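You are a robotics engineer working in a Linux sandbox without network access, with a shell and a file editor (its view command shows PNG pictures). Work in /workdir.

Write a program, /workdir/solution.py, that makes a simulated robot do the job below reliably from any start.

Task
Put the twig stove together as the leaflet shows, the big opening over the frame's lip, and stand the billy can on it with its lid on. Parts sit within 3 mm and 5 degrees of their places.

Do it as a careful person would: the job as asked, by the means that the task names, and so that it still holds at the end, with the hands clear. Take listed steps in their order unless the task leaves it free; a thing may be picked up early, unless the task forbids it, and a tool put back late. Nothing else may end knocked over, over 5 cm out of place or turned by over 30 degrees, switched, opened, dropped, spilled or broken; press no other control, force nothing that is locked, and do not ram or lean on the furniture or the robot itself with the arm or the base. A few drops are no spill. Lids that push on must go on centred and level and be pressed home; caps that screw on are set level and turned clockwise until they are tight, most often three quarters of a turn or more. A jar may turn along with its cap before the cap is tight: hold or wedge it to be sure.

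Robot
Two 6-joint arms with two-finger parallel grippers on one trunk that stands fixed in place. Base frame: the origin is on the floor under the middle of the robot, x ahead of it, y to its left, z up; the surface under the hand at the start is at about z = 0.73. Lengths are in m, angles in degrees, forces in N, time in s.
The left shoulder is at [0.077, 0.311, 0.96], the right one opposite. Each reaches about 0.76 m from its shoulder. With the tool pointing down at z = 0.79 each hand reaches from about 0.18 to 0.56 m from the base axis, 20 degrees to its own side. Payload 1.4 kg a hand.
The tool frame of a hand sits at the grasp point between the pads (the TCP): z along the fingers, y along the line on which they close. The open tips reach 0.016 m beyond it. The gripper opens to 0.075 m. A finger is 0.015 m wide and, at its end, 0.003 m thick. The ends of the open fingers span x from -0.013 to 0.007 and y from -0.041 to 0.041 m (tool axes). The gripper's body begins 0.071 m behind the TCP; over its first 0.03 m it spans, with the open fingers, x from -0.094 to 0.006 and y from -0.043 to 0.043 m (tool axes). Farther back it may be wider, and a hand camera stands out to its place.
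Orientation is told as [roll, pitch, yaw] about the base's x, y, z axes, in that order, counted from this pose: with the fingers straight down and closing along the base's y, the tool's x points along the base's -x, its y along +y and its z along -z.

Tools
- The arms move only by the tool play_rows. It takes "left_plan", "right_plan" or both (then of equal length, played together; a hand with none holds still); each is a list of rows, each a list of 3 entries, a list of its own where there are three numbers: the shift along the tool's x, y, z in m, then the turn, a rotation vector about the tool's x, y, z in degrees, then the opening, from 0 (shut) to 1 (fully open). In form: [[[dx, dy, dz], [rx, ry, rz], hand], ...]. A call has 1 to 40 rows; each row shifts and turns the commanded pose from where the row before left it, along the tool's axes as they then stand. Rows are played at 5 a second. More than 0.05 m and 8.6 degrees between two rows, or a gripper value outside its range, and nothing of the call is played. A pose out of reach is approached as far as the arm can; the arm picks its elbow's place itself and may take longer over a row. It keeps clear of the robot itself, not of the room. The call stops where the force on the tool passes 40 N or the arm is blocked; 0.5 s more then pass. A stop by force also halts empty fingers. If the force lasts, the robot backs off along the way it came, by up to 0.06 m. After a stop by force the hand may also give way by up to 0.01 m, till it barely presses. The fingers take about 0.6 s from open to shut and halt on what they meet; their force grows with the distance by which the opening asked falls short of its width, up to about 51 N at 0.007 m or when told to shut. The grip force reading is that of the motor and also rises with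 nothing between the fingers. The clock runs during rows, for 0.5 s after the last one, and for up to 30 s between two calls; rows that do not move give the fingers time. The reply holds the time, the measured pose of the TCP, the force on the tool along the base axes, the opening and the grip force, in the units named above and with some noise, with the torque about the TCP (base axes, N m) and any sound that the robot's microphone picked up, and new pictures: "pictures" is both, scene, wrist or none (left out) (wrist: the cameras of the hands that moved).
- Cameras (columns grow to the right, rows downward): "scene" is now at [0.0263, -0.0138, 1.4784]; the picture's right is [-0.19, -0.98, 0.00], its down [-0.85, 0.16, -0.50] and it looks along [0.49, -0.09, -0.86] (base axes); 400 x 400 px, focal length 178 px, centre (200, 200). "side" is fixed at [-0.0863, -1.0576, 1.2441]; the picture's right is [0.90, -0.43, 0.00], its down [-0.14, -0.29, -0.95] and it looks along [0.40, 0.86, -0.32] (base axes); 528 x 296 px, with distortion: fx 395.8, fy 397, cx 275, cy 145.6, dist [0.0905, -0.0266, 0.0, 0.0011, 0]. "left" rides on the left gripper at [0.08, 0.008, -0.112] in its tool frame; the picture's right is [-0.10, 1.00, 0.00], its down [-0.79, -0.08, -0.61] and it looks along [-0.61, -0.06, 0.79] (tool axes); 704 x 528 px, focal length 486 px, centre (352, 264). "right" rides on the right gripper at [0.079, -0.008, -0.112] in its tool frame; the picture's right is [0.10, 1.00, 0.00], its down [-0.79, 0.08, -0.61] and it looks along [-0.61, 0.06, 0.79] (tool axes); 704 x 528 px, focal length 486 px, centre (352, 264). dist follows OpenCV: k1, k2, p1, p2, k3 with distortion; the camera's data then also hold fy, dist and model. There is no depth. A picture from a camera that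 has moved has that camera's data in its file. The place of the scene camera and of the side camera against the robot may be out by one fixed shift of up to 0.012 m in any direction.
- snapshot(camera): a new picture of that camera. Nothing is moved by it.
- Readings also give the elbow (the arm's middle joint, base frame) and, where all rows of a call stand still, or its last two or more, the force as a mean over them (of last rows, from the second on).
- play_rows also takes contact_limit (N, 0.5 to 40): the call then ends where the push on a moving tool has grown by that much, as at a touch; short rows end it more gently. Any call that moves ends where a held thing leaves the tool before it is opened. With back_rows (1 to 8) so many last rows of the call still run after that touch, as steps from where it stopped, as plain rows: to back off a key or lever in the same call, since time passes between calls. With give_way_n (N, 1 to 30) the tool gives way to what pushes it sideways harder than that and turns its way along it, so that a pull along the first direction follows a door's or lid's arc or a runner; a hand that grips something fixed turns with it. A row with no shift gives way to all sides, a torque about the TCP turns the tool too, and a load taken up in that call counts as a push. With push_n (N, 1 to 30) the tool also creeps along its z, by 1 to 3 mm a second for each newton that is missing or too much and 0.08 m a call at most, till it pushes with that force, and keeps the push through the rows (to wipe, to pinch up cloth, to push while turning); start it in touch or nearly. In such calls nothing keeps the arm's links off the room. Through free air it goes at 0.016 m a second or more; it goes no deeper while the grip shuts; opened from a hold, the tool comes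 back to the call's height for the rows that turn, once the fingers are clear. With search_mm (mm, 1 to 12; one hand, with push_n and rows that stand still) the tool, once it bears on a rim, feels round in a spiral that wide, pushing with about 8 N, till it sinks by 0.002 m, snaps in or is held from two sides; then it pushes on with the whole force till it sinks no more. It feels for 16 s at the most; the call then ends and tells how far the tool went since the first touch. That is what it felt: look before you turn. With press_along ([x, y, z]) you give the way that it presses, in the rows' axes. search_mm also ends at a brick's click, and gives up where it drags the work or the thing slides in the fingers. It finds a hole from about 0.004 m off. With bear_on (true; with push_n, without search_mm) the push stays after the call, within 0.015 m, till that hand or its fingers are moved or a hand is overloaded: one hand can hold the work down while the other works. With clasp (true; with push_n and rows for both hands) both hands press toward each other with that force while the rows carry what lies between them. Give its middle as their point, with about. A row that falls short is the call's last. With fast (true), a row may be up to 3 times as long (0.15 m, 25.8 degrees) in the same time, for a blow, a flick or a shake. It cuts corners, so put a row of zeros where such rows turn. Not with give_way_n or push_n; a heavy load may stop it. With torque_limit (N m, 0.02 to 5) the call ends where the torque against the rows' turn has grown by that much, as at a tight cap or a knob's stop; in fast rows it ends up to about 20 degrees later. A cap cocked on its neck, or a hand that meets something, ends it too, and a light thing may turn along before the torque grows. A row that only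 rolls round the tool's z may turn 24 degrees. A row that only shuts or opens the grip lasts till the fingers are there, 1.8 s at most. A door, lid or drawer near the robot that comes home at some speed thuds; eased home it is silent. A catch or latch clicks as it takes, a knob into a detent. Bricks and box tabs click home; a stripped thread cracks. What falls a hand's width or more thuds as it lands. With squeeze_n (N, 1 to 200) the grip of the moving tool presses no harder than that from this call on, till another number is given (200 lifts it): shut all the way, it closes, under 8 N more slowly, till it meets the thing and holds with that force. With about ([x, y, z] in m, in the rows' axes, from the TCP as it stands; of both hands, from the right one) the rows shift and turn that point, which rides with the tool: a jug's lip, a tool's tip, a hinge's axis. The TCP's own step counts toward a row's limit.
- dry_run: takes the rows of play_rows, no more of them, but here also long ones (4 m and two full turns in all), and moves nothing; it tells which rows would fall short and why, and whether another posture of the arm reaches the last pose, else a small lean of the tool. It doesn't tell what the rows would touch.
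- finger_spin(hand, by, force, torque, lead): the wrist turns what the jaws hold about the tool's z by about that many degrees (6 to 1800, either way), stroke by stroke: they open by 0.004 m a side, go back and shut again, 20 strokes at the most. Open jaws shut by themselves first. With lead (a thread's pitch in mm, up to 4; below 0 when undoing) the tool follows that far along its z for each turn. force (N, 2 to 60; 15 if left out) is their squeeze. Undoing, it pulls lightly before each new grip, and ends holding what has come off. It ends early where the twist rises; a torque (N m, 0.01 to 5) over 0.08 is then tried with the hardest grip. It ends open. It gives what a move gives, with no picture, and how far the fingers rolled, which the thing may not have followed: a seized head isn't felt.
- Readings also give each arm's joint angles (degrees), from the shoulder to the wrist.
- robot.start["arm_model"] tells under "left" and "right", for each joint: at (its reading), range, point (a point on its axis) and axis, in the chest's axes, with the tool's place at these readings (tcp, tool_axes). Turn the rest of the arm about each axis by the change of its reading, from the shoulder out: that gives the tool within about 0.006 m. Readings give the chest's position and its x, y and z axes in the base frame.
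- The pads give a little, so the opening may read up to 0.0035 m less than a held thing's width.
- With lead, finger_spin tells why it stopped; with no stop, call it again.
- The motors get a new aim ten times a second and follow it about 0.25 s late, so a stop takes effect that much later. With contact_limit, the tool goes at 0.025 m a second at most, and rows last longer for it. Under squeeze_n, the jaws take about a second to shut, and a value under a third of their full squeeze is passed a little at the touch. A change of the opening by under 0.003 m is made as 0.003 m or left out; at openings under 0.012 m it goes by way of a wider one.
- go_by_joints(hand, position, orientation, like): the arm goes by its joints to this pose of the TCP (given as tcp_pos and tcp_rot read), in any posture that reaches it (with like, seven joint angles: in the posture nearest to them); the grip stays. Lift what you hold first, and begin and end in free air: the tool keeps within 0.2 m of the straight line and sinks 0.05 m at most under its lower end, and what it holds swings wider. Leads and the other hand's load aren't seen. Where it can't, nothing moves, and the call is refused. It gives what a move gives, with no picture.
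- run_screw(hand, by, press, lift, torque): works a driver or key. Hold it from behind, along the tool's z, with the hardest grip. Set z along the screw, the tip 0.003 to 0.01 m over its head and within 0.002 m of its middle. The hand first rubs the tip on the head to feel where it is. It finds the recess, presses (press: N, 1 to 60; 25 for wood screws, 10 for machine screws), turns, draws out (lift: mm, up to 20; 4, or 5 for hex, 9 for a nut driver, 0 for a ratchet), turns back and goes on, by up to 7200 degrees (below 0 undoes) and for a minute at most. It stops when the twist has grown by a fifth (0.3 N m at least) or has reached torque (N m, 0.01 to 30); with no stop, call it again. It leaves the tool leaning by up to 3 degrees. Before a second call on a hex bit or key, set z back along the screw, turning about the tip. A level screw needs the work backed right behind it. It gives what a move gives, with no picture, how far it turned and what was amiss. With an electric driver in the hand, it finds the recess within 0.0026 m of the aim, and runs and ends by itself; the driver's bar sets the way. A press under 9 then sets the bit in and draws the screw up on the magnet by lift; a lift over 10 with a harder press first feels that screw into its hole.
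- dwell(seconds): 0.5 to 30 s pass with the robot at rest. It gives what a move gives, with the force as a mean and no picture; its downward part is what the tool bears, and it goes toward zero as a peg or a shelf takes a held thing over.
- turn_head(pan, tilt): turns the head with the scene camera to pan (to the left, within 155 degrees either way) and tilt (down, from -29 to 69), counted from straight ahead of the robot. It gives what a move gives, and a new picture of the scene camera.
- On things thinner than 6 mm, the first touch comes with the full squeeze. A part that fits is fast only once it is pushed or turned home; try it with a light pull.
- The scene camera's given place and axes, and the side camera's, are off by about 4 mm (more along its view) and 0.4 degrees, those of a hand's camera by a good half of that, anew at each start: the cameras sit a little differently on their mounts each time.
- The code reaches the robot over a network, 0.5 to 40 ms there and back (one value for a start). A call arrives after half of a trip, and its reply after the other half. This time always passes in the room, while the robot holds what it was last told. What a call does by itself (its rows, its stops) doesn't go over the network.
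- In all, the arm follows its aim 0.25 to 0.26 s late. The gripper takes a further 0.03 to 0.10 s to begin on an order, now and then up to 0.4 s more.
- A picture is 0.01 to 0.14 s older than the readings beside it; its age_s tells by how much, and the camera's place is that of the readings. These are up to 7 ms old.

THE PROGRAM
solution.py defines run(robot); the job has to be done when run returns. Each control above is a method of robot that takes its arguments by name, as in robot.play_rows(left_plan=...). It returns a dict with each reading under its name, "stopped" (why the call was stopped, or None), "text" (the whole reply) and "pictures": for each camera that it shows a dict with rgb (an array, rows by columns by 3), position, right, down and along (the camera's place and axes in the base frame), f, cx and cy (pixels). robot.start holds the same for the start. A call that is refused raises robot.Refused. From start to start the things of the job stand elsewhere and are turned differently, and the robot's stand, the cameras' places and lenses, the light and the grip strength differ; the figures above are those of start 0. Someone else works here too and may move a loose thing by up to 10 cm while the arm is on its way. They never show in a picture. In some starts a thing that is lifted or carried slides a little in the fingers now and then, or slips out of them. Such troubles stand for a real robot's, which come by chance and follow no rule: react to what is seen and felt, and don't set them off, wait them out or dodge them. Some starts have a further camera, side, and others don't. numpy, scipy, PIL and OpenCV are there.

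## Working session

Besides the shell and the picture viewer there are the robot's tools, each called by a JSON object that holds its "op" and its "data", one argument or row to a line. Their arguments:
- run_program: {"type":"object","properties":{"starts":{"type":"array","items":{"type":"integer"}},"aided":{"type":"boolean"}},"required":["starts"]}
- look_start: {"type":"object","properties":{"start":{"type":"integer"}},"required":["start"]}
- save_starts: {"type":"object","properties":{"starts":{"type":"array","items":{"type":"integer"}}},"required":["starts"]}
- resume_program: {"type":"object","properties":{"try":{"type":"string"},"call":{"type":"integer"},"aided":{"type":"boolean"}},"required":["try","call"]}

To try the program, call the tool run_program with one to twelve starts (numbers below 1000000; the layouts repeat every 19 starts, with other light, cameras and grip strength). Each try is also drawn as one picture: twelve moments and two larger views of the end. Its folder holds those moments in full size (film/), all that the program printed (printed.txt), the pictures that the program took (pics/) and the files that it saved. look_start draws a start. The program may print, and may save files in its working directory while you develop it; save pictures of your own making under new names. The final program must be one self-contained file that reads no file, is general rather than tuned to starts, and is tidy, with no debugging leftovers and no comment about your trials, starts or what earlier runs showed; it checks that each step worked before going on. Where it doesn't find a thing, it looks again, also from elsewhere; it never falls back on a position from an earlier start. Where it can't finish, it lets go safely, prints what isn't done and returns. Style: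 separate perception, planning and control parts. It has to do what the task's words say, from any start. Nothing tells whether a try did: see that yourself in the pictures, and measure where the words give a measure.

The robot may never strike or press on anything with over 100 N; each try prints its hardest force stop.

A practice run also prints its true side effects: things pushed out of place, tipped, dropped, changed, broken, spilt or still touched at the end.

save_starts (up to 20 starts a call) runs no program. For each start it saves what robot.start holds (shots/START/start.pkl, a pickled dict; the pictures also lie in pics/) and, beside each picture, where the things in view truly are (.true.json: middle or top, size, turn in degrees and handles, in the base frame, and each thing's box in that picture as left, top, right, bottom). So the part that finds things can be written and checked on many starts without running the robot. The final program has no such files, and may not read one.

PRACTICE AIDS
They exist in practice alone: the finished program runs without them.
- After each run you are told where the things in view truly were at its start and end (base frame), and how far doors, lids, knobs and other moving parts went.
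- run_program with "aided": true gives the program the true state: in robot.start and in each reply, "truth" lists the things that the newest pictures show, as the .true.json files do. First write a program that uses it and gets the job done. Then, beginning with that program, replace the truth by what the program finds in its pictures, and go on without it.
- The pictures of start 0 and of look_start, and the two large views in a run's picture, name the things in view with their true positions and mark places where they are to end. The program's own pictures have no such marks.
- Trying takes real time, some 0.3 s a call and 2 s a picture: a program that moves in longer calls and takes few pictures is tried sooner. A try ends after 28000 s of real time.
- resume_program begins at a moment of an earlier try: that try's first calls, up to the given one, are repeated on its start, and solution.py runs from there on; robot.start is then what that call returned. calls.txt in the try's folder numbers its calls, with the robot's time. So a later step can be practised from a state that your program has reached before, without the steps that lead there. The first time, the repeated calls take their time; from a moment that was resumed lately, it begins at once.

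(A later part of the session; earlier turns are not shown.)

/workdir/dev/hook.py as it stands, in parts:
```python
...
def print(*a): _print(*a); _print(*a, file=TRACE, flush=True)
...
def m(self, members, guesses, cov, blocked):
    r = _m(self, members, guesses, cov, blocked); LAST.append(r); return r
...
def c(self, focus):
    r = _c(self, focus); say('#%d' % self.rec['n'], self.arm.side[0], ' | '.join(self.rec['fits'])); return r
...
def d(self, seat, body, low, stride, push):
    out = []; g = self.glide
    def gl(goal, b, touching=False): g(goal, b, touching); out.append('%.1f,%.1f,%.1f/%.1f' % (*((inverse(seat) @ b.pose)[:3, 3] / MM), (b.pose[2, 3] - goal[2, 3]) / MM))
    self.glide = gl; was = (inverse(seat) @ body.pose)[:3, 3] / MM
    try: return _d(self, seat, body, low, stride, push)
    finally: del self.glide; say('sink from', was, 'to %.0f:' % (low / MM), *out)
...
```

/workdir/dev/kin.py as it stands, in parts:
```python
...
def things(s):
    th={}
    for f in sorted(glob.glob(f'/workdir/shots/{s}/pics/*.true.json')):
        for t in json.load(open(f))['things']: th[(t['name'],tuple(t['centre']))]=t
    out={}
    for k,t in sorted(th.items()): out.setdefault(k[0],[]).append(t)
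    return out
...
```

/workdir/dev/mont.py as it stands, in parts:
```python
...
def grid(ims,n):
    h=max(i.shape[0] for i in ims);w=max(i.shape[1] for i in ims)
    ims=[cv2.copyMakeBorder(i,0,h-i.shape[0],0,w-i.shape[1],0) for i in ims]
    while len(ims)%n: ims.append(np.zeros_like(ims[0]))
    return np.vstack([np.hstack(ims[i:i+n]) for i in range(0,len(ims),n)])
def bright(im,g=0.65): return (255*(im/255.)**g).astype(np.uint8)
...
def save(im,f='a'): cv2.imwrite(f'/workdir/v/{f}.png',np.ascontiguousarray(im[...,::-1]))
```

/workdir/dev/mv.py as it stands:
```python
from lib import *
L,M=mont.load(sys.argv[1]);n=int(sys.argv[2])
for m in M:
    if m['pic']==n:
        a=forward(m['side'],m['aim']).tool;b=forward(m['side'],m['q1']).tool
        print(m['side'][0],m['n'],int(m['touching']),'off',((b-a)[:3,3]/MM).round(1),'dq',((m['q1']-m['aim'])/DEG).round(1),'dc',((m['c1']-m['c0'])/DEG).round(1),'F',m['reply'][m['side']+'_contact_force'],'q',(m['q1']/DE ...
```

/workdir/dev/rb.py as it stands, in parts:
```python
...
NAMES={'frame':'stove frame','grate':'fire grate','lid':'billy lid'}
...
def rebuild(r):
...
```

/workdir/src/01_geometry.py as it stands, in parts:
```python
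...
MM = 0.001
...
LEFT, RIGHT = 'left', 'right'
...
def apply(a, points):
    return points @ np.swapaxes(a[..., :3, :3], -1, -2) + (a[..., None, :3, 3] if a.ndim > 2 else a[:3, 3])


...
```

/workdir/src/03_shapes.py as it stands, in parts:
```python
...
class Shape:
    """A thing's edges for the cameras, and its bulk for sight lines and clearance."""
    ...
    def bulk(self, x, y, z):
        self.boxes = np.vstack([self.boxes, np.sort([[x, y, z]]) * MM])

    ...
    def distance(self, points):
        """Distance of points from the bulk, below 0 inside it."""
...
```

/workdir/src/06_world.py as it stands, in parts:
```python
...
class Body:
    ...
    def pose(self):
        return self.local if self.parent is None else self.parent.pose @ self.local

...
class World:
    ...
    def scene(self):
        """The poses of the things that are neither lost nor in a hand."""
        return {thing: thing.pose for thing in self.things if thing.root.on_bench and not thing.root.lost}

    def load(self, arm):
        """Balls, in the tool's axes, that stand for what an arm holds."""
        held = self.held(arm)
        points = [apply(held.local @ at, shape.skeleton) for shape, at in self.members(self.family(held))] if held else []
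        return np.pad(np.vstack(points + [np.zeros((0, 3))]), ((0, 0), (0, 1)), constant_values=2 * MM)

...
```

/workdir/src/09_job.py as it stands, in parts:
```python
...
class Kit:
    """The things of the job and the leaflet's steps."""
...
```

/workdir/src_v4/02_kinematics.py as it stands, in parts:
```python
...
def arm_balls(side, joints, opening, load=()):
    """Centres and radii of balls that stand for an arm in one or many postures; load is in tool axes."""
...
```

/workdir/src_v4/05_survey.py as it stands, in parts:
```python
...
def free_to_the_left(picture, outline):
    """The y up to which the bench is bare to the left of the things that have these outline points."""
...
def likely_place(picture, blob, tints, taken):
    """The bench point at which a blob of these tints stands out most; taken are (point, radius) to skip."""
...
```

```bash
cd /workdir; n=$(grep -n -m1 "Setback" runs/021_start14/trace.txt | cut -d: -f1); sed -n "$((n-22)),$((n+62))p" runs/021_start14/trace.txt | grep -v "!! stopped" | cut -c1-170
```

```text
 317    = err [-1.5  0.   1.2] [ 0.1  0.  -0.2] TRUE [-2.4  0.2  0.2] yaw -1 tilt 0 
 317    sink from [-1.5  0.   1.2] to 3:
 325    settle 5 moves -> 0.3
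 328    #26 l frame:0.84n515 d0.8,0.1 | grate:0.96n712 d0.1,0.1 | holder*:0.93n214 d0.1,0.0
 333    #27 r frame:0.86n757 d0.3,0.0 | grate:0.89n845 d0.4,0.1 | holder*:0.84n315 d0.0,0.0 | rest*:0.91n220 d0.1,0.0
 333    = err [-0.6  0.6  0.9] [ 0.1 -0.1 -0. ] TRUE [-1.5  0.9  0.2] yaw 0 tilt 0 
 336   bed True [-0.4  0.5  0.2]
 338   #28 l frame*:0.91n1072 d0.3,0.0 | frame:0.91n379 d0.2,0.1 | grate:0.94n692 d0.5,0.1 | holder*:0.90n371 d0.1,0.0
 346   #29 r frame*:0.87n1655 d0.0,0.0 | frame:0.86n773 d0.1,0.0 | grate:0.88n884 d0.1,0.1 | holder*:0.79n625 d0.1,0.0 | rest*:0.92n220 d0.1,0.0
 346   = err [-0.8  0.7  0.3] [ 0.   0.1 -0.1] TRUE [-1.5  0.9  0.2] yaw 0 tilt 0 
 347  pick left vent plate tilt36
 347   grasp left vent plate tilt36
 347    hover left tilt36 34.0 320.0
 357    #30 l holder*:0.82n446 d12.5,0.4 | plate:0.79n143 d0.0,0.0 | frame*:0.91n745 d12.0,0.4 | lid:0.96n51 d17.6,0.5 | can:0.85n286 d7.5,1.5
 361    !! rebase [ 0.   1.4  0.8  0.  -2.5  0.4]
 362    settle 3 moves -> 11.0
 367    #31 l holder*:0.84n508 d1.6,0.2 | plate:0.86n159 d0.0,0.0 | frame*:0.91n651 d0.6,0.0 | can:0.89n237 d2.0,0.2
 374    !! rebase [ 0.1  1.3  0.9  0.1 -1.   0.2]
 374    settle 3 moves -> 9.4
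 376    #32 l holder*:0.84n500 d2.0,0.2 | plate:0.81n168 d0.0,0.0 | frame*:0.93n651 d1.0,0.1 | can:0.84n255 d2.1,0.3
 384    TEXT t: 230.9 / left_tcp_pos: [0.6014, 0.276, 0.8775] / left_tcp_rot: [10.5, -30.7, -74.5] / left_contact_force: [0.5, -0.4, 6.6] / left_moment: [0.72, 0.36, -0.0
Setback: the left arm was stopped (stopped in row 1 (left hand): the arm was blocked (hand on something outside); the commanded pose is now the measured one).
 387  pick left vent plate tilt36
 387   grasp left vent plate tilt36
 387    hover left tilt36 34.0 320.0
 392    #33 l holder*:0.84n474 d1.2,0.1 | plate:0.86n149 d0.0,0.0 | frame*:0.90n715 d0.6,0.0 | lid:0.90n59 d1.5,0.1 | can:0.85n282 d0.4,0.2
 396    !! rebase [ 0.1  2.3  0.1  0.6 -0.8 -0.1]
 404    TEXT t: 241.8 / left_tcp_pos: [0.5995, 0.2741, 0.8786] / left_tcp_rot: [9.7, -30.9, -73.9] / left_contact_force: [0.4, -0.8, 0.6] / left_moment: [-0.01, -0.05, 0.
Setback: the left arm was stopped (stopped in row 3 (left hand): the arm was blocked (hand on something outside); the commanded pose is now the measured one).
 405  pick left vent plate tilt36
 405   grasp left vent plate tilt36
 405    hover left tilt36 34.0 320.0
 409    #34 l holder*:0.74n454 d1.2,0.1 | plate:0.83n94 d0.0,0.0 | frame*:0.96n340 d0.9,0.1 | lid:0.81n59 d1.4,0.1 | can:0.85n176 d0.4,0.1
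 414    settle 3 moves -> 0.9
 419    #35 l holder*:0.69n539 d0.6,0.0 | plate:0.81n177 d0.0,0.0 | frame*:0.93n512 d0.5,0.1 | lid:0.95n61 d1.7,0.1 | can:0.86n200 d0.5,0.1
Setback: the fingers did not get round the vent plate.
 430  relocate vent plate 
 436   #36 r holder*:0.71n720 d1.7,0.0 | plate:0.93n230 d2.4,2.1 | frame*:0.93n165 d1.0,0.1
 437  pick left vent plate tilt36
 437   grasp left vent plate tilt36
 437    hover left tilt36 34.0 320.0
 449    #37 l holder*:0.81n529 d0.5,0.1 | plate:0.82n155 d0.0,0.0 | frame*:0.91n707 d0.5,0.1 | lid:0.92n59 d1.2,0.1 | can:0.86n260 d0.3,0.1
 456    settle 6 moves -> 1.5
 458    #38 l holder*:0.77n543 d0.6,0.1 | plate:0.82n190 d0.0,0.0 | frame*:0.93n535 d0.3,0.0 | lid:0.91n64 d0.5,0.1 | can:0.95n184 d0.2,0.1
Setback: the fingers did not get round the vent plate.
 466  relocate vent plate 
 475   #39 r holder*:0.76n721 d1.6,0.1 | plate:0.86n187 d1.1,0.4 | frame*:0.92n104 d0.5,0.0
 476  pick left vent plate tilt36
 476   grasp left vent plate tilt36
 476    hover left tilt36 34.0 320.0
 488    #40 l holder*:0.83n534 d0.6,0.1 | plate:0.80n168 d0.0,0.0 | frame*:0.91n733 d0.4,0.0 | lid:0.94n80 d0.6,0.1 | can:0.90n240 d0.3,0.1
 492    settle 2 moves -> 1.4
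 494    #41 l holder*:0.78n537 d0.8,0.1 | plate:0.77n166 d0.0,0.0 | frame*:0.92n562 d0.2,0.0 | lid:0.95n61 d0.4,0.0 | can:0.93n194 d0.1,0.1
 496    settle 1 moves -> 1.1
Setback: the fingers did not get round the vent plate.
 505  relocate vent plate 
 514   #42 r holder*:0.84n792 d1.0,0.0 | plate:0.92n211 d1.5,0.4 | frame*:0.94n179 d0.5,0.0
 515  pick left vent plate tilt36
 515   grasp left vent plate tilt36
 515    hover left tilt36 34.0 320.0
 524    #43 l holder*:0.83n519 d0.5,0.0 | plate:0.86n157 d0.0,0.0 | frame*:0.89n743 d0.5,0.1 | lid:0.91n57 d1.2,0.1 | can:0.90n276 d0.4,0.1
 526    settle 1 moves -> 1.0
 528    #44 l holder*:0.82n536 d0.5,0.1 | plate:0.85n168 d0.0,0.0 | frame*:0.91n559 d0.4,0.0 | lid:0.97n63 d0.9,0.1 | can:0.91n193 d0.3,0.0
 530    settle 1 moves -> 0.9
Setback: the fingers did not get round the vent plate.
 537  relocate vent plate 
 548   !! rebase [ 2.4  3.4  5.2 12.7  3.1  2.5]
 549   #45 l holder*:0.76n281 d7.9,1.5
 554   TEXT t: 350.8 / left_tcp_pos: [0.5126, 0.3085, 0.9243] / left_tcp_rot: [-67.0, 22.3, 29.6] / left_contact_force: [-2.2, -2.0, 5.0] / left_moment: [0.66, -0.05, 0.1
Setback: the left arm was stopped (stopped in row 13 (left hand): the arm was blocked (hand on something outside); the commanded pose is now the measured one).
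 554  relocate vent plate 
 558   #46 l holder*:0.86n625 d4.3,0.4 | plate:0.93n185 d0.0,0.0
 562   TEXT t: 355.1 / left_tcp_pos: [0.5468, 0.3045, 0.9119] / left_tcp_rot: [-49.4, 31.9, 42.3] / left_contact_force: [-0.1, -0.5, 0.4] / left_moment: [-0.02, -0.01, 0.
Setback: the left arm was stopped (stopped in row 3 (left hand): the force on the tool passed its limit at 40 N (the readings are from after the stop); the commanded pose
 562  relocate vent plate 
 571   #47 l holder*:0.77n592 d3.0,0.5 | plate:0.94n213 d0.9,0.8 | frame*:0.88n101 d1.5,0.2
 573  pick left vent plate tilt36
 573   grasp left vent plate tilt36
 573    hover left tilt36 34.0 320.0
 578    #48 l holder*:0.56/0.55n570 d1.0,0.0 | plate:0.28n139 (-48.4) | frame*:0.88n745 d1.6,0.1 | lid:0.88n178 d1.6,0.1 | can:0.91n167 d0.7,0.1
Setback: the vent plate is not where it was.
```

```bash
cd /workdir/dev; export OMP_NUM_THREADS=1; cat > b1.py <<'E'
from rb import *
import kin,json
for s in range(19):
    T=kin.things(s)
    print(s,{k:[(np.array(x['centre'])*1000).round().tolist()+[x['yaw']]+(np.array(x['size'])*1000).round().tolist() for x in v] for k,v in T.items() if 'drier' in k or 'holder' in k})
E
python3 b1.py | cut -c1-420; ls ../runs/021_start14/film; python3 - <<'E'
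from PIL import Image
import glob
f=sorted(glob.glob('/workdir/runs/021_start14/pics/*scene.png'));print(f)
a=Image.open(f[1]).crop((60,90,340,260)).resize((1400,850),Image.BICUBIC);a.save('/workdir/v/a.png')
E
```

```text
0 {}
1 {}
2 {'drier end': [[592.0, 442.0, 828.0, -90.0, 18.0, 96.0, 184.0]], 'plate holder': [[558.0, 260.0, 741.0, -76.0, 125.0, 190.0, 22.0]]}
3 {}
4 {'drier end': [[542.0, 492.0, 828.0, -90.0, 18.0, 96.0, 184.0]], 'plate holder': [[545.0, 311.0, 741.0, -80.0, 125.0, 190.0, 22.0]]}
5 {}
6 {}
7 {}
8 {'drier end': [[542.0, 492.0, 828.0, -90.0, 18.0, 96.0, 184.0]], 'plate holder': [[447.0, 306.0, 741.0, -101.0, 125.0, 190.0, 22.0]]}
9 {}
10 {}
11 {}
12 {}
13 {}
14 {}
15 {}
16 {}
17 {}
18 {}
00_0s.png
01_37s.png
02_67s.png
03_105s.png
04_162s.png
05_228s.png
06_318s.png
07_443s.png
08_618s.png
09_724s.png
10_847s.png
11_994s.png
['/workdir/runs/021_start14/pics/000_scene.png', '/workdir/runs/021_start14/pics/004_scene.png', '/workdir/runs/021_start14/pics/021_scene.png', '/workdir/runs/021_start14/pics/029_scene.png']
```

View /workdir/v/a.png

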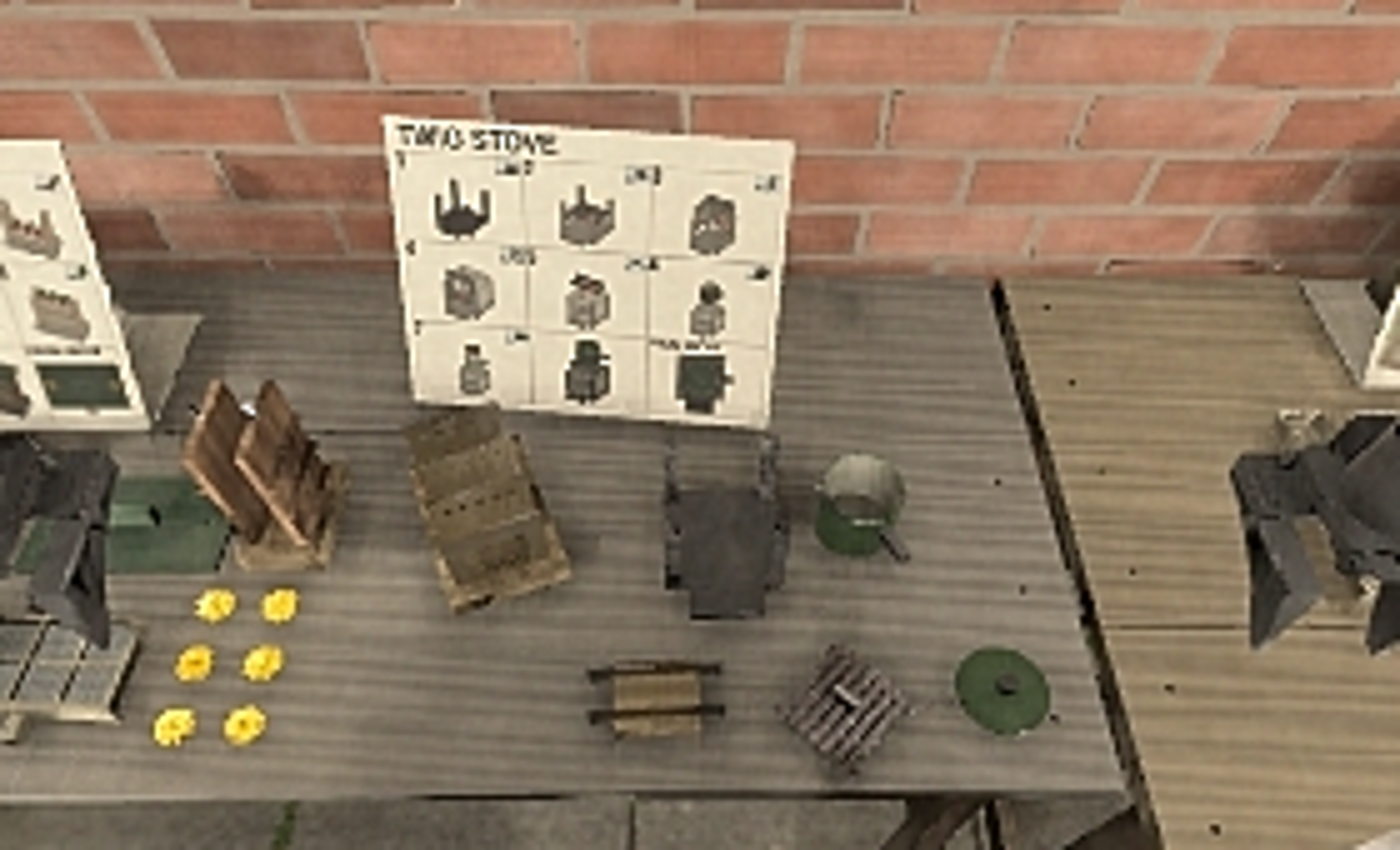

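```bash
cd /workdir/dev; export OMP_NUM_THREADS=1; cat > b2.py <<'E'
from rb import *
L,M=mont.load('021_start14');R={r['n']:r for r in L if 'n' in r}
seen={}
for r in R.values():
    for t in r['truth'] or []:
        if not any(k in t['name'] for k in('flower','plate','bar','billy','grate','frame')): seen[t['name'],tuple(t['centre'])]=t
for t in seen.values(): print({k:v for k,v in t.items() if k not in('box',)})
D=Shape();D.bulk((494,590),(383,457),(730,920))
for n in (30,31,32,33,35,38,45,46):
    r=R[n];c,rad=arm_balls(LEFT,r['joints'][0],r['openings'][0]);d=D.distance(c)-rad;k=d.argmin();print(n,k,(c[k]/MM).round(),rad[k],(d[k]/MM).round(),(r['tools'][0][:3,3]/MM).round())
head=[x['head'] for x in L if 'head' in x][0]
W,arm,ph=rebuild(R[9]);o=np.vstack([apply(t.pose,t.shape.skeleton) for t in W.things]);print(free_to_the_left(head,o),[ (t.name,t.pose[:2,3].round(3)) for t in W.things[:6]])
from PIL import Image
ims=[np.array(Image.open('/workdir/runs/021_start14/film/05_228s.png').convert('RGB').resize((800,800))),mont.bright(cv2.imdecode(R[46]['pic']['rgb'],1))]
mont.save(mont.grid(ims,2))
E
python3 b2.py; grep -h TEXT ../runs/021_start14/trace.txt | cut -c1-330
```

```text
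{'name': 'cell tray', 'centre': [0.355, 0.616, 0.739], 'size': [0.17, 0.13, 0.018], 'yaw': -92.0, 'tilt': 0, 'foot_top_z': [0.73, 0.748]}
{'name': 'drier end', 'centre': [0.542, 0.448, 0.828], 'size': [0.018, 0.096, 0.184], 'yaw': 90.0, 'tilt': 0, 'foot_top_z': [0.736, 0.92]}
{'name': 'drier roof', 'centre': [0.537, 0.595, 0.744], 'size': [0.21, 0.12, 0.029], 'yaw': 90.0, 'tilt': 0, 'foot_top_z': [0.73, 0.759]}
{'name': 'drier end', 'centre': [0.542, 0.392, 0.828], 'size': [0.018, 0.096, 0.184], 'yaw': -90.0, 'tilt': 0, 'foot_top_z': [0.736, 0.92]}
{'name': 'stove leaflet', 'centre': [0.788, 0.107, 0.863], 'size': [0.42, 0.193, 0.265], 'yaw': -96.0, 'tilt': 0, 'foot_top_z': [0.73, 0.995]}
{'name': 'end holder', 'centre': [0.542, 0.42, 0.743], 'size': [0.085, 0.125, 0.027], 'yaw': -90.0, 'tilt': 0, 'foot_top_z': [0.73, 0.757]}
{'name': 'drier end', 'centre': [0.542, 0.397, 0.828], 'size': [0.018, 0.096, 0.184], 'yaw': -90.0, 'tilt': 3, 'foot_top_z': [0.736, 0.921]}
{'name': 'drier end', 'centre': [0.542, 0.396, 0.828], 'size': [0.018, 0.096, 0.184], 'yaw': -90.0, 'tilt': 3, 'foot_top_z': [0.736, 0.921]}
{'name': 'drier end', 'centre': [0.542, 0.391, 0.828], 'size': [0.018, 0.096, 0.184], 'yaw': -90.0, 'tilt': 1, 'foot_top_z': [0.736, 0.92]}
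{'name': 'drier end', 'centre': [0.542, 0.377, 0.828], 'size': [0.018, 0.096, 0.184], 'yaw': -90.0, 'tilt': 9, 'foot_top_z': [0.736, 0.92]}
{'name': 'drier end', 'centre': [0.542, 0.433, 0.833], 'size': [0.018, 0.096, 0.184], 'yaw': 90.0, 'tilt': 9, 'foot_top_z': [0.741, 0.926]}
{'name': 'end holder', 'centre': [0.543, 0.418, 0.747], 'size': [0.085, 0.125, 0.027], 'yaw': -90.0, 'tilt': 5, 'foot_top_z': [0.73, 0.764]}
{'name': 'drier end', 'centre': [0.541, 0.381, 0.828], 'size': [0.018, 0.096, 0.184], 'yaw': -94.0, 'tilt': 0, 'foot_top_z': [0.736, 0.92]}
{'name': 'drier end', 'centre': [0.545, 0.442, 0.828], 'size': [0.018, 0.096, 0.184], 'yaw': 86.0, 'tilt': 0, 'foot_top_z': [0.736, 0.92]}
{'name': 'end holder', 'centre': [0.544, 0.414, 0.743], 'size': [0.085, 0.125, 0.027], 'yaw': -94.0, 'tilt': 0, 'foot_top_z': [0.73, 0.757]}
{'name': 'drier end', 'centre': [0.541, 0.383, 0.828], 'size': [0.018, 0.096, 0.184], 'yaw': -94.0, 'tilt': 1, 'foot_top_z': [0.736, 0.92]}
{'name': 'drier end', 'centre': [0.545, 0.44, 0.828], 'size': [0.018, 0.096, 0.184], 'yaw': 86.0, 'tilt': 0, 'foot_top_z': [0.736, 0.92]}
{'name': 'end holder', 'centre': [0.544, 0.412, 0.743], 'size': [0.085, 0.125, 0.027], 'yaw': -94.0, 'tilt': 0, 'foot_top_z': [0.73, 0.757]}
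{'name': 'drier end', 'centre': [0.541, 0.384, 0.828], 'size': [0.018, 0.096, 0.184], 'yaw': -94.0, 'tilt': 0, 'foot_top_z': [0.736, 0.92]}
{'name': 'drier end', 'centre': [0.54, 0.378, 0.828], 'size': [0.018, 0.096, 0.184], 'yaw': -94.0, 'tilt': 4, 'foot_top_z': [0.735, 0.92]}
{'name': 'drier end', 'centre': [0.545, 0.439, 0.828], 'size': [0.018, 0.096, 0.184], 'yaw': 86.0, 'tilt': 0, 'foot_top_z': [0.736, 0.92]}
{'name': 'end holder', 'centre': [0.544, 0.411, 0.743], 'size': [0.085, 0.125, 0.027], 'yaw': -94.0, 'tilt': 0, 'foot_top_z': [0.73, 0.757]}
{'name': 'drier end', 'centre': [0.541, 0.38, 0.828], 'size': [0.018, 0.096, 0.184], 'yaw': -94.0, 'tilt': 0, 'foot_top_z': [0.736, 0.92]}
{'name': 'drier end', 'centre': [0.545, 0.437, 0.828], 'size': [0.018, 0.096, 0.184], 'yaw': 86.0, 'tilt': 0, 'foot_top_z': [0.736, 0.92]}
{'name': 'end holder', 'centre': [0.544, 0.41, 0.743], 'size': [0.085, 0.125, 0.027], 'yaw': -94.0, 'tilt': 0, 'foot_top_z': [0.73, 0.757]}
{'name': 'drier end', 'centre': [0.54, 0.379, 0.828], 'size': [0.018, 0.096, 0.184], 'yaw': -94.0, 'tilt': 2, 'foot_top_z': [0.736, 0.92]}
{'name': 'drier end', 'centre': [0.546, 0.437, 0.828], 'size': [0.018, 0.096, 0.184], 'yaw': 86.0, 'tilt': 0, 'foot_top_z': [0.736, 0.92]}
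{'name': 'end holder', 'centre': [0.544, 0.409, 0.743], 'size': [0.085, 0.125, 0.027], 'yaw': -94.0, 'tilt': 0, 'foot_top_z': [0.73, 0.757]}
{'name': 'drier end', 'centre': [0.541, 0.379, 0.828], 'size': [0.018, 0.096, 0.184], 'yaw': -94.0, 'tilt': 1, 'foot_top_z': [0.736, 0.92]}
{'name': 'drier end', 'centre': [0.521, 0.408, 0.828], 'size': [0.018, 0.096, 0.184], 'yaw': -91.0, 'tilt': 4, 'foot_top_z': [0.736, 0.921]}
{'name': 'drier end', 'centre': [0.523, 0.458, 0.828], 'size': [0.018, 0.096, 0.184], 'yaw': 89.0, 'tilt': 0, 'foot_top_z': [0.736, 0.92]}
{'name': 'end holder', 'centre': [0.523, 0.43, 0.743], 'size': [0.085, 0.125, 0.027], 'yaw': -91.0, 'tilt': 0, 'foot_top_z': [0.73, 0.757]}
{'name': 'drier end', 'centre': [0.536, 0.428, 0.829], 'size': [0.018, 0.096, 0.184], 'yaw': -91.0, 'tilt': 4, 'foot_top_z': [0.736, 0.922]}
{'name': 'drier end', 'centre': [0.537, 0.479, 0.828], 'size': [0.018, 0.096, 0.184], 'yaw': 89.0, 'tilt': 0, 'foot_top_z': [0.736, 0.92]}
{'name': 'end holder', 'centre': [0.536, 0.45, 0.744], 'size': [0.085, 0.125, 0.027], 'yaw': -91.0, 'tilt': 0, 'foot_top_z': [0.73, 0.757]}
{'name': 'drier end', 'centre': [0.538, 0.424, 0.828], 'size': [0.018, 0.096, 0.184], 'yaw': -90.0, 'tilt': 0, 'foot_top_z': [0.736, 0.92]}
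{'name': 'drier end', 'centre': [0.537, 0.48, 0.828], 'size': [0.018, 0.096, 0.184], 'yaw': 90.0, 'tilt': 0, 'foot_top_z': [0.736, 0.92]}
{'name': 'end holder', 'centre': [0.537, 0.452, 0.743], 'size': [0.085, 0.125, 0.027], 'yaw': -90.0, 'tilt': 0, 'foot_top_z': [0.73, 0.757]}
30 33 [535. 388. 937.] 0.031 -14.0 [592. 254. 892.]
31 33 [536. 400. 929.] 0.031 -22.0 [596. 268. 877.]
32 33 [537. 397. 928.] 0.031 -23.0 [596. 265. 879.]
33 33 [537. 393. 932.] 0.031 -19.0 [593. 258. 888.]
35 33 [532. 395. 910.] 0.031 -41.0 [589. 261. 862.]
38 33 [527. 391. 909.] 0.031 -39.0 [585. 257. 861.]
45 27 [557. 401. 910.] 0.019 -29.0 [574. 296. 944.]
46 28 [545. 418. 893.] 0.019 -46.0 [549. 305. 918.]
0.3800000000000008 [('frame', array([ 0.508, -0.035])), ('lid', array([ 0.333, -0.304])), ('billy can', array([ 0.529, -0.177])), ('plate holder', array([0.51 , 0.215])), ('bar rest', array([0.325, 0.035])), ('grate', array([ 0.315, -0.13 ]))]
 384    TEXT t: 230.9 / left_tcp_pos: [0.6014, 0.276, 0.8775] / left_tcp_rot: [10.5, -30.7, -74.5] / left_contact_force: [0.5, -0.4, 6.6] / left_moment: [0.72, 0.36, -0.06] / left_grip_width: 0.0236 / left_grip_force: 0.0 / left_joint angles: [-1.4, 50.6, 0.0, 57.1, 52.8, 63.8, -68.4] / left_elbow: [0.2838, 0.3051, 1.128] / righ
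 404    TEXT t: 241.8 / left_tcp_pos: [0.5995, 0.2741, 0.8786] / left_tcp_rot: [9.7, -30.9, -73.9] / left_contact_force: [0.4, -0.8, 0.6] / left_moment: [-0.01, -0.05, 0.0] / left_grip_width: 0.0236 / left_grip_force: 0.2 / left_joint angles: [-1.2, 50.5, 0.0, 57.0, 53.5, 63.5, -68.0] / left_elbow: [0.2841, 0.3049, 1.1281] / rig
 554   TEXT t: 350.8 / left_tcp_pos: [0.5126, 0.3085, 0.9243] / left_tcp_rot: [-67.0, 22.3, 29.6] / left_contact_force: [-2.2, -2.0, 5.0] / left_moment: [0.66, -0.05, 0.11] / left_grip_width: 0.0752 / left_grip_force: 0.1 / left_joint angles: [-21.9, 53.3, 0.0, 68.0, 62.4, 21.3, 20.0] / left_elbow: [0.2749, 0.3861, 1.118] / righ
 562   TEXT t: 355.1 / left_tcp_pos: [0.5468, 0.3045, 0.9119] / left_tcp_rot: [-49.4, 31.9, 42.3] / left_contact_force: [-0.1, -0.5, 0.4] / left_moment: [-0.02, -0.01, 0.01] / left_grip_width: 0.0752 / left_grip_force: 0.1 / left_joint angles: [-18.9, 60.8, 0.0, 50.8, 69.9, 33.5, 37.6] / left_elbow: [0.297, 0.381, 1.0891] / righ
```

View /workdir/v/a.png

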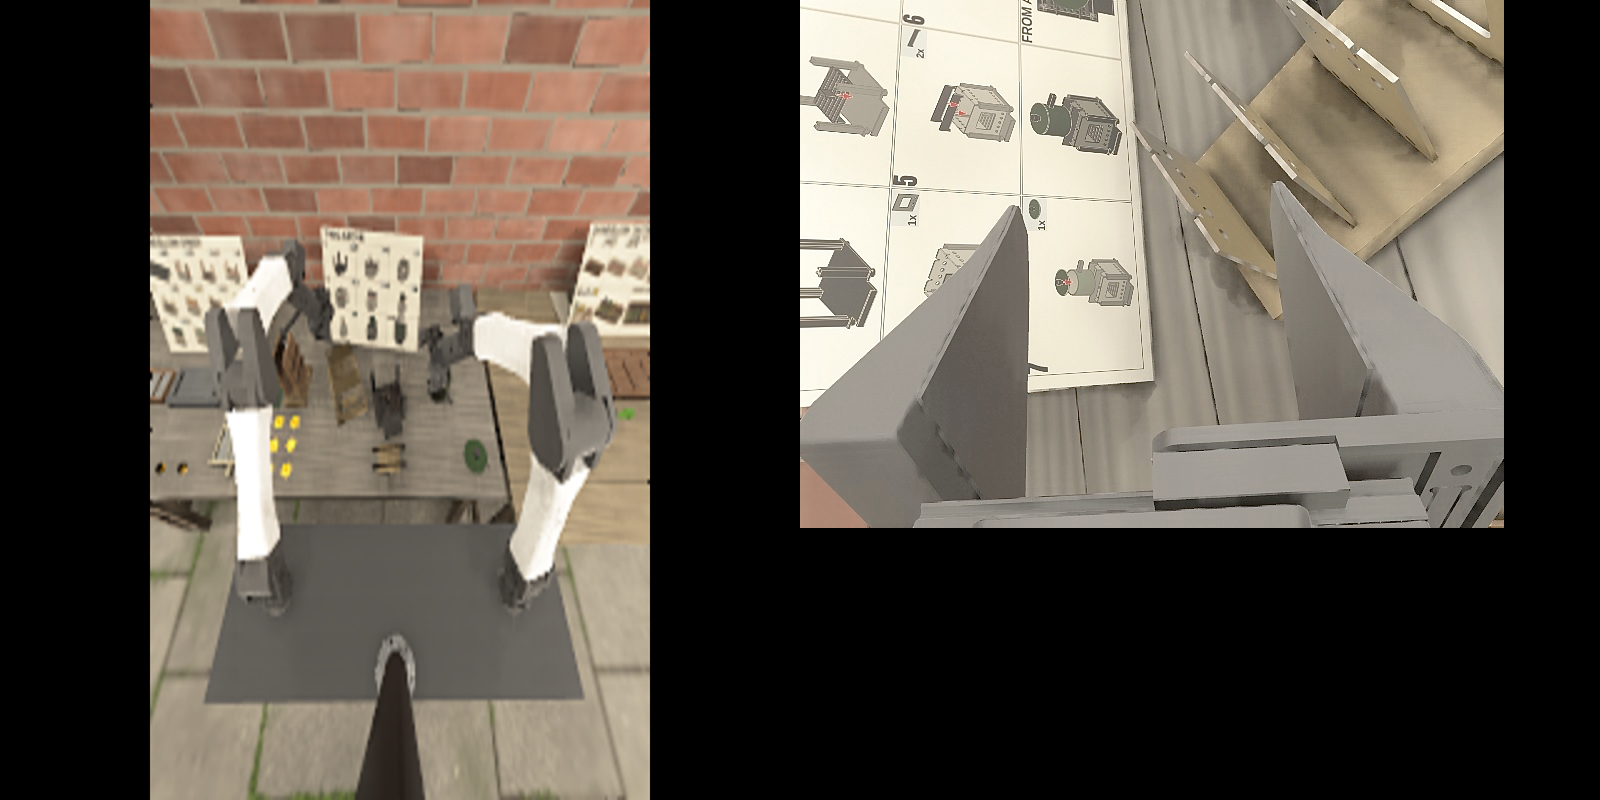

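```bash
cd /workdir; head -32 runs/021_start14/trace.txt | cut -c1-150; cd dev; export OMP_NUM_THREADS=1; cat > b3.py <<'E'
from rb import *
import os
for run in sorted(glob.glob('/workdir/runs/02[01]_*')):
    run=os.path.basename(run);L,M=mont.load(run);R={r['n']:r for r in L if 'n' in r}
    head=[x['head'] for x in L if 'head' in x];K=Kit();taken=[];out=[]
    tr={}
    for r in list(R.values())[:10]:
        for t in r['truth'] or []: tr.setdefault(t['name'],t)
    for t in K.things[:6]:
        fam=[t]+[x for x in K.things if x.parent is t]
        p=likely_place(head[0],t.blob,[m.blob.tint for m in fam],taken);taken.append((p,1.5*t.blob.radius))
        c=tr.get(NAMES.get(t.name,t.name));out.append('%s%s'%(t.name.split()[-1],((p-c['centre'][:2])/MM).round().astype(int) if c else '?'))
    print(run,len(head),*out)
E
python3 b3.py
```

```text
   5  find frame
  15   #1 r search frame:0.82n899 d20.7,85.5
  15   #1 r mark_turn frame:0.81n88 (-0.3)
  25   #2 r mark_turn frame:0.64n93 (0.6)
  25  find lid
  29   #3 r search lid:0.93n160 d18.5,0.2
  29   #3 r lid:0.93n160 d18.5,0.2 | lid:0.94n160 d0.0,0.2
  29  find billy can
  38   #4 l search can:0.28n319 (0.0)
  46   #5 l search can:0.34n369 (0.0)
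  63   #6 l search can:0.37n333 (0.0)
  72   #7 l search can:0.37n339 (0.0)
  88   #8 r search can:0.79n355 d19.2,154.0
  89   #8 r mark_turn can:0.64n59 (0.2)
  95   #9 r mark_turn can:0.85n55 (-0.1)
  95  find plate holder
 116   #10 r search holder:0.79/0.57/0.62/0.44/0.63/0.51n949 d14.7,67.1
 135   #11 l search holder:0.92/0.65/0.72/0.51/0.67/0.57n973 d12.4,3.6
 137   #11 l holder:0.92/0.65/0.72/0.51/0.67/0.57n973 d12.4,3.6 | holder*:0.92n975 d0.0,0.2 | holder:0.96n247 d0.3,0.2 | plate:0.91n203 d0.0,0.0 | pla
 137  find bar rest
 146   #12 r search rest:0.93n384 d5.7,94.1
 147   #12 r rest:0.93n384 d5.7,94.1 | rest*:0.92n384 d0.3,0.0 | rest:0.86n145 d0.5,0.1 | bar:0.96n102 d0.0,0.0 | bar:0.98n137 d0.3,0.1 | holder*:0.91
 147  find grate
 157   #13 r search grate:0.88n901 d20.6,136.9
 158   #13 r grate:0.88n901 d20.6,136.9 | grate:0.88n901 d0.2,0.1 | frame:0.81n287 d4.2,0.4 | rest*:0.84n87 d0.6,0.1
 184  slide frame by right/frame m16 d[-28.  70.] r12
 184   grasp right frame tilt0
 184    hover right tilt0 66.0 533.3
 194    #14 r frame:0.90n918 d1.9,0.2 | holder*:0.85n101 d4.0,0.4 | rest*:0.86n190 d0.6,0.0 | grate:0.82n352 d0.7,0.1
 196    settle 1 moves -> 1.0
 198    #15 r frame:0.90n871 d0.5,0.1 | holder*:0.81n60 d0.5,0.0 | rest*:0.79n183 d0.4,0.0 | grate:0.80n309 d0.4,0.0
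 199    settle 1 moves -> 0.9
020_start15 1 frame[  5 -12] lid[ 8 -8] can[-7 18] holder[ 8 -4] rest[-1 -5] grate[12 -7]
020_start16 1 frame[ -8 -15] lid[-14  -6] can[-16  11] holder[-12 -10] rest[-19 -10] grate[-23  -6]
020_start3 1 frame[-7 -7] lid[-6 -9] can[-18 -21] holder[ -3 -19] rest[-12  -7] grate[-8 -8]
020_start4 1 frame[-7 -7] lid[ 1 -8] can[ -2 -22] holder[-10 -16] rest[ -2 -11] grate[ -1 -11]
020_start5 2 frame[2 8] lid[ 4 12] can[ 1 36] holder[48 20] rest[0 6] grate[-1  9]
020_start6 1 frame[ -7 -12] lid[ 1 -6] can[-11  19] holder[  1 -22] rest[-4 -5] grate[ 0 -6]
020_start7 1 frame[ -3 -14] lid[ 0 -6] can[11 -2] holder[ 8 -9] rest[-5 -8] grate[-1 -6]
020_start9 1 frame[  1 -11] lid[-7 -5] can[-44  -6] holder[-4 -9] rest[-15 -12] grate[-11  -2]
021_start10 3 frame[-17  -3] lid[-10  -6] can[-15  18] holder[ -6 -11] rest[-17  -8] grate[-9 -4]
021_start11 1 frame[ 4 -4] lid[-2  0] can[-10  24] holder[ 5 -7] rest[-4 -6] grate[-3  5]
021_start12 1 frame[ 6 -4] lid[5 0] can[-8 24] holder[5 1] rest[ -3 -11] grate[ 1 -1]
021_start13 2 frame[-4  2] lid[2 6] can[-26  13] holder[ -2 -10] rest[-4  6] grate[ 0 12]
021_start14 3 frame[-4  8] lid[-8 18] can[ -9 748] holder[-27   0] rest[-11   6] grate[-10  18]
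021_start17 3 frame[-14 -13] lid[-12  -5] can[-26 -18] holder[-10  -7] rest[-12  -5] grate[-12  -7]
021_start18 1 frame[6 3] lid[10 -3] can[ -3 -19] holder[-6 -8] rest[5 3] grate[7 1]
021_start43 3 frame[  2 -17] lid[ 9 -8] can[ 11 801] holder[53 -5] rest[  5 -14] grate[  4 -16]
021_start6 1 frame[-7 -7] lid[ 1 -6] can[-11  19] holder[  1 -17] rest[-4 -5] grate[ 0 -6]
021_start8 1 frame[-3  9] lid[-4  7] can[-21 -10] holder[-2 -6] rest[-8  5] grate[-6  1]
```

```bash
cd /workdir; grep -A62 -m1 "place .* billy can" runs/021_start8/trace.txt | grep -vE "#[0-9]+" | cut -c1-170; cd dev; export OMP_NUM_THREADS=1; for n in 113 115 121; do python3 mv.py 021_start8 $n; echo; done
```

```text
1176  place right billy can  at[  0.   0. 128.]
1176   hover right tilt48 12.0 0.0
1222   = err [ 6.4 -7.5 21.8] [-1.6 -2.3 -4. ] TRUE [ 6.8 -8.8 23. ] yaw -4 tilt 3 [0, 0]
1222   align right billy can frame at[  0.   0. 128.] 0.0
1226    settle 2 moves -> 1.0
1233    = err [ 2.7 -1.1  6. ] [-0.8 -0.3  0.6] TRUE [ 4.8 -2.4  7. ] yaw 0 tilt 0 [0, 0]
1234    settle 1 moves -> 1.4
1243    = err [ 2.7 -0.4  5.3] [-0.3 -0.1 -0.4] TRUE [ 4.1 -1.1  6. ] yaw 0 tilt 0 [0, 0]
1247    settle 3 moves -> 6.6
1256    = err [ 3.6 -5.7  3.4] [-1.8 -0.1  0.2] TRUE [ 4.9 -5.5  4. ] yaw 0 tilt 1 [0, 0]
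1259    settle 2 moves -> 1.0
1267    = err [3.8 1.5 9.3] [ 0.6  0.3 -0.3] TRUE [3.4 0.1 8. ] yaw 0 tilt 1 [0, 0]
1277    settle 6 moves -> 3.5
1279   sink from [-0.5  1.5 11.7] to 4: -0.1,0.6,2.4/-4.3
1279   seat right billy can  at[  0.   0. 128.]
1279    sink from [-0.1  0.6  2.4] to 3:
1280    settle 1 moves -> 0.7
1290    = err [3.6 0.5 1.2] [ 0.3  0.4 -0. ] TRUE [3.4 0.1 0. ] yaw 0 tilt 1 [13, 0]
1290    sink from [3.6 0.5 1.2] to 3:
1303    settle 6 moves -> 1.0
1312    = err [ 0.5 -1.4  0.6] [-0.2  0.2  0.3] TRUE [-0.3 -1.9  0. ] yaw 0 tilt 0 [13, 7]
1312    sink from [ 0.5 -1.4  0.6] to 3:
1316    settle 2 moves -> 0.6
1326    = err [1.2 0.2 0.6] [-0.1  0.1  0.2] TRUE [ 0.3 -0.   0. ] yaw 0 tilt 0 [13, 0]
1332   !! rebase [-0.3  0.2 -4.2  5.4 -1.   0.1]
1332   bed True [1.1 0.2 0.1]
1342   = err [ 0.8 -0.4  1.6] [-0.8 -0.2 -0.5] TRUE [ 0.7 -2.6  0. ] yaw 1 tilt 0 [11, 3]
Setback: the billy can is not seated.
1343  pick left billy can tilt20
1343   grasp left billy can tilt20
1343    hover left tilt19 34.0 373.3
Setback: the right hand cannot get clear.
1345  pick left billy can tilt20
1345   grasp left billy can tilt20
1345    hover left tilt19 34.0 373.3
Setback: the right hand cannot get clear.
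1346  pick left billy can tilt20
1346   grasp left billy can tilt20
1346    hover left tilt19 34.0 373.3
Setback: the right hand cannot get clear.
1348  pick left billy can tilt20
1348   grasp left billy can tilt20
1348    hover left tilt19 34.0 373.3
Setback: the right hand cannot get clear.
1350  pick left billy can tilt20
r 2 0 off [0.5 1.7 1.3] dq [ 0.   0.6 -1.3  0.5  0.3 -0.1] dc [ 0.2 -0.7  0.9 -2.2 -0.5 -0.3] F [1.6, 0.3, -0.9] q [37. 57. 37. 63. 45. 68.]
r 1 0 off [ 0.6 -0.3 -1. ] dq [-0.1 -0.6  1.6 -1.3  0.2 -0.1] dc [-0.2 -0.5  0.6 -0.2 -0.2  0.3] F [0.0, -0.7, -2.3] q [36. 56. 39. 62. 44. 68.]

r 1 0 off [1.5 0.5 7.2] dq [ 0.  -0.1 -1.2  0.6 -0.2 -0.1] dc [ 0.3  2.9 -2.1  1.3  0.1 -0. ] F [1.7, 0.7, -1.0] q [37. 57. 36. 64. 44. 68.]
r 2 0 off [ 0.7 -0.7 -2.8] dq [-0.1  0.9 -1.2  0.9 -0.   0.3] dc [-0.1  0.1  1.5 -1.1  0.5  0.2] F [-2.0, -1.4, -1.0] q [37. 58. 36. 64. 44. 68.]
r 1 0 off [1.5 0.7 1.8] dq [-0.   0.2 -0.7  0.2 -0.1  0.1] dc [ 0.1 -2.1  0.5 -0.4 -0.2 -0.4] F [1.3, 0.5, -1.7] q [37. 58. 37. 63. 44. 68.]
r 1 0 off [-0.1 -0.7 -1.4] dq [-0.   0.   0.2  0.  -0.1  0.2] dc [-0.1 -0.2  0.3 -0.   0.2 -0. ] F [1.5, 0.8, -1.2] q [37. 58. 38. 63. 44. 68.]
r 1 0 off [-0.6 -0.5 -1.5] dq [ 0.  -0.3  0.9 -0.5 -0.1  0.1] dc [ 0.   0.6 -1.   0.3  0.  -0.2] F [-0.1, -0.5, -1.1] q [37. 57. 38. 63. 44. 68.]
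r 1 0 off [0.7 0.5 7.4] dq [ 0.   0.1 -1.8  1.2 -0.1 -0.2] dc [-0.1  1.  -0.4  0.8  0.2  0. ] F [-0.4, -0.1, -1.5] q [37. 58. 36. 64. 44. 68.]
r 1 1 off [ 0.7  0.4 -4.2] dq [-0.   0.   0.9 -1.   0.  -0.2] dc [ 0.  -0.2  0.9 -0.5 -0.1  0.3] F [2.0, 0.7, -0.2] q [37. 58. 37. 63. 45. 68.]
r 1 0 off [-0.4 -0.3  0.9] dq [ 0.  -1.1  2.  -1.4 -0.1  0.1] dc [ 0.  -1.7  2.1 -1.5 -0.1  0.2] F [0.8, 0.3, 0.5] q [37. 56. 40. 61. 44. 68.]

r 8 0 off [  4.4   9.1 -13.6] dq [ 0.3 -0.2  4.3 -5.2  1.  -0.1] dc [ -4.2   6.4 -12.8  13.6   2.    6.2] F [-0.2, 0.2, 0.1] q [33. 63. 23. 75. 46. 74.]
```

```bash
cd /workdir; grep -E " (slide|pick|place) " runs/021_start8/trace.txt | head -30 | cut -c1-100; cat dev/dry.py
```

```text
 181  slide frame by left/frame m16 d[-14. -14.] r12
 233  pick left grate tilt10
 257  place left grate  at[ 0.  0. 12.]
 390  pick left vent plate tilt28
 411  place left vent plate  at[ 0. 52. 12.]
 508  pick left vent plate tilt10
 530  place left vent plate  at[-52.   0.  12.]
 622  pick left vent plate tilt28
 641  place left vent plate  at[52. -0. 12.]
 740  pick left feed plate tilt10
 764  place left feed plate  at[  0. -52.  12.]
 882  pick left pot bar tilt28
 901  place left pot bar  at[  0.  24. 104.]
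 989  pick left pot bar tilt10
1015  place left pot bar  at[  0. -24. 104.]
1109  slide billy can by right/billy can m16 d[-40.   0.] r60
1150  pick right billy can tilt50
1176  place right billy can  at[  0.   0. 128.]
1343  pick left billy can tilt20
1345  pick left billy can tilt20
1346  pick left billy can tilt20
1348  pick left billy can tilt20
1350  pick left billy can tilt20
1351  pick left billy can tilt20
1351  pick left billy can tilt20
1352  pick left billy can tilt20
1353  pick left billy can tilt20
1353  pick left billy can tilt20
1354  pick left billy can tilt20
1355  pick left billy can tilt20
"""dry.py SEED LAYOUT... : the builder's decisions with a teleporting fitter; SEED>0 moves one thing by 5-10 cm at a random time; LAYOUT>=19: mixed layout"""
from fake import *
class R: start=pickle.load(open('/workdir/shots/0/start.pkl','rb'))
class Tele:
    def __init__(s,B): s.W=B.world;s.o=[];s.B=B
    def pick(s,arm,part,grip): part.parent,part.local=arm.tool,inverse(grip);s.o.append(f'{part.name[0]}{arm.side[0].upper()}{tilt(grip):.0f}')
    def place(s,arm,part,step,seat):
        m=merits(arm,(step.base.pose@seat@inverse(part.local))[None],[0,step.fitting.depth+HOVER])[0];s.o[-1]+='/%.0f'%m;part.parent,part.local=step.base,seat
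    def set_down(s,arm,part,place): part.parent,part.local=None,place;s.o.append('down')
    def slide(s,k): s.o.append('[%s %s d%.0f r%.0f%s]'%(k.thing.name,k.arm.side[0],np.linalg.norm((k.goal-k.thing.pose)[:2,3])/MM,yaw_of(inverse(k.thing.pose)@k.goal),''));k.thing.local=k.goal@shift(*rng.normal(size=2)*2.5*MM)@turn('z',rng.normal()*2)
ALL=[layout(k) for k in range(19)]
def mixed(s):
    r=np.random.default_rng(s);mid=lambda o:np.mean([p[:3,3] for p in o.values()],0)*(1,1,0)
    while True:
        c=mid(ALL[r.integers(19)]);o={}
        for k in ALL[0]:
            l=ALL[r.integers(19)];o[k]=shift(*(c-mid(l)))@l[k]@turn('z',r.normal()*5)
        P={k:apply(p,np.vstack([sh.skeleton@at[:3,:3].T+at[:3,3] for sh,at in ([(SH[k],I4)]+[(BAR,q) for q in REST_SLOTS]*(k=='rest'))]))[:,:2] for k,p in o.items()}
        if all(cdist(P[a],P[b]).min()>.025 and np.linalg.norm((o[a]-o[b])[:2,3])>.1 for a,b in itertools.combinations(o,2)) and max(p[0,3] for p in o.values())<.67 and o['rack'][0,3]<.57: return o
def setup(s):
    o=ALL[s] if s<19 else mixed(s);B=Builder(R);K=B.kit
    for k,t in dict(frame=K.frame,can=K.can,lid=K.lid,rack=K.rack,rest=K.rest,grate=K.grate).items(): t.local=t.home=o[k];t.lost=False
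    for a in B.world.arms: B.world.take_reading(a,forward(a.side,PARKED[a.side]).tool)
    B.pilot.patch=Patch([apply(t.pose,t.shape.skeleton)[:,:2] for t in K.things[:6]],min(t['centre'][1] for t in kin.things(s)['flower head'])-.04 if s<19 else 0)
    B.planner=BenchPlanner(B.world,B.pilot.patch);B.fitter=Tele(B);return B
def disturb(B):
    K=B.kit;t=[K.frame,K.can,K.lid,K.grate,K.frame][rng.integers(5)]
    for _ in range(200*t.on_bench):
        a=rng.uniform(0,7);p=shift(*rng.uniform(.05,.1)*np.array([np.cos(a),np.sin(a)]))@t.pose
        if B.planner.room_for(t,p[None],B.world.scene())[0]>8*MM: B.fitter.o.append(f'<{t.name} to {p[:2,3].round(2)}>');t.local=p;break
if __name__=='__main__':
  seed=int(sys.argv[1])
  for s in map(int,sys.argv[2:]):
    rng=np.random.default_rng(seed*100+s);t0=time.time();B=setup(s);F=B.fitter;when=rng.integers(3) if seed else -1
    try:
        for n in range(40):
            if n==when: disturb(B)
            if not B.open_steps(): F.o.append('DONE');break
            B.work_on(B.open_steps())
    except Failure as f: F.o.append('FAIL '+str(f))
    print(s,*F.o,'%.0fs'%(time.time()-t0),flush=True)
```

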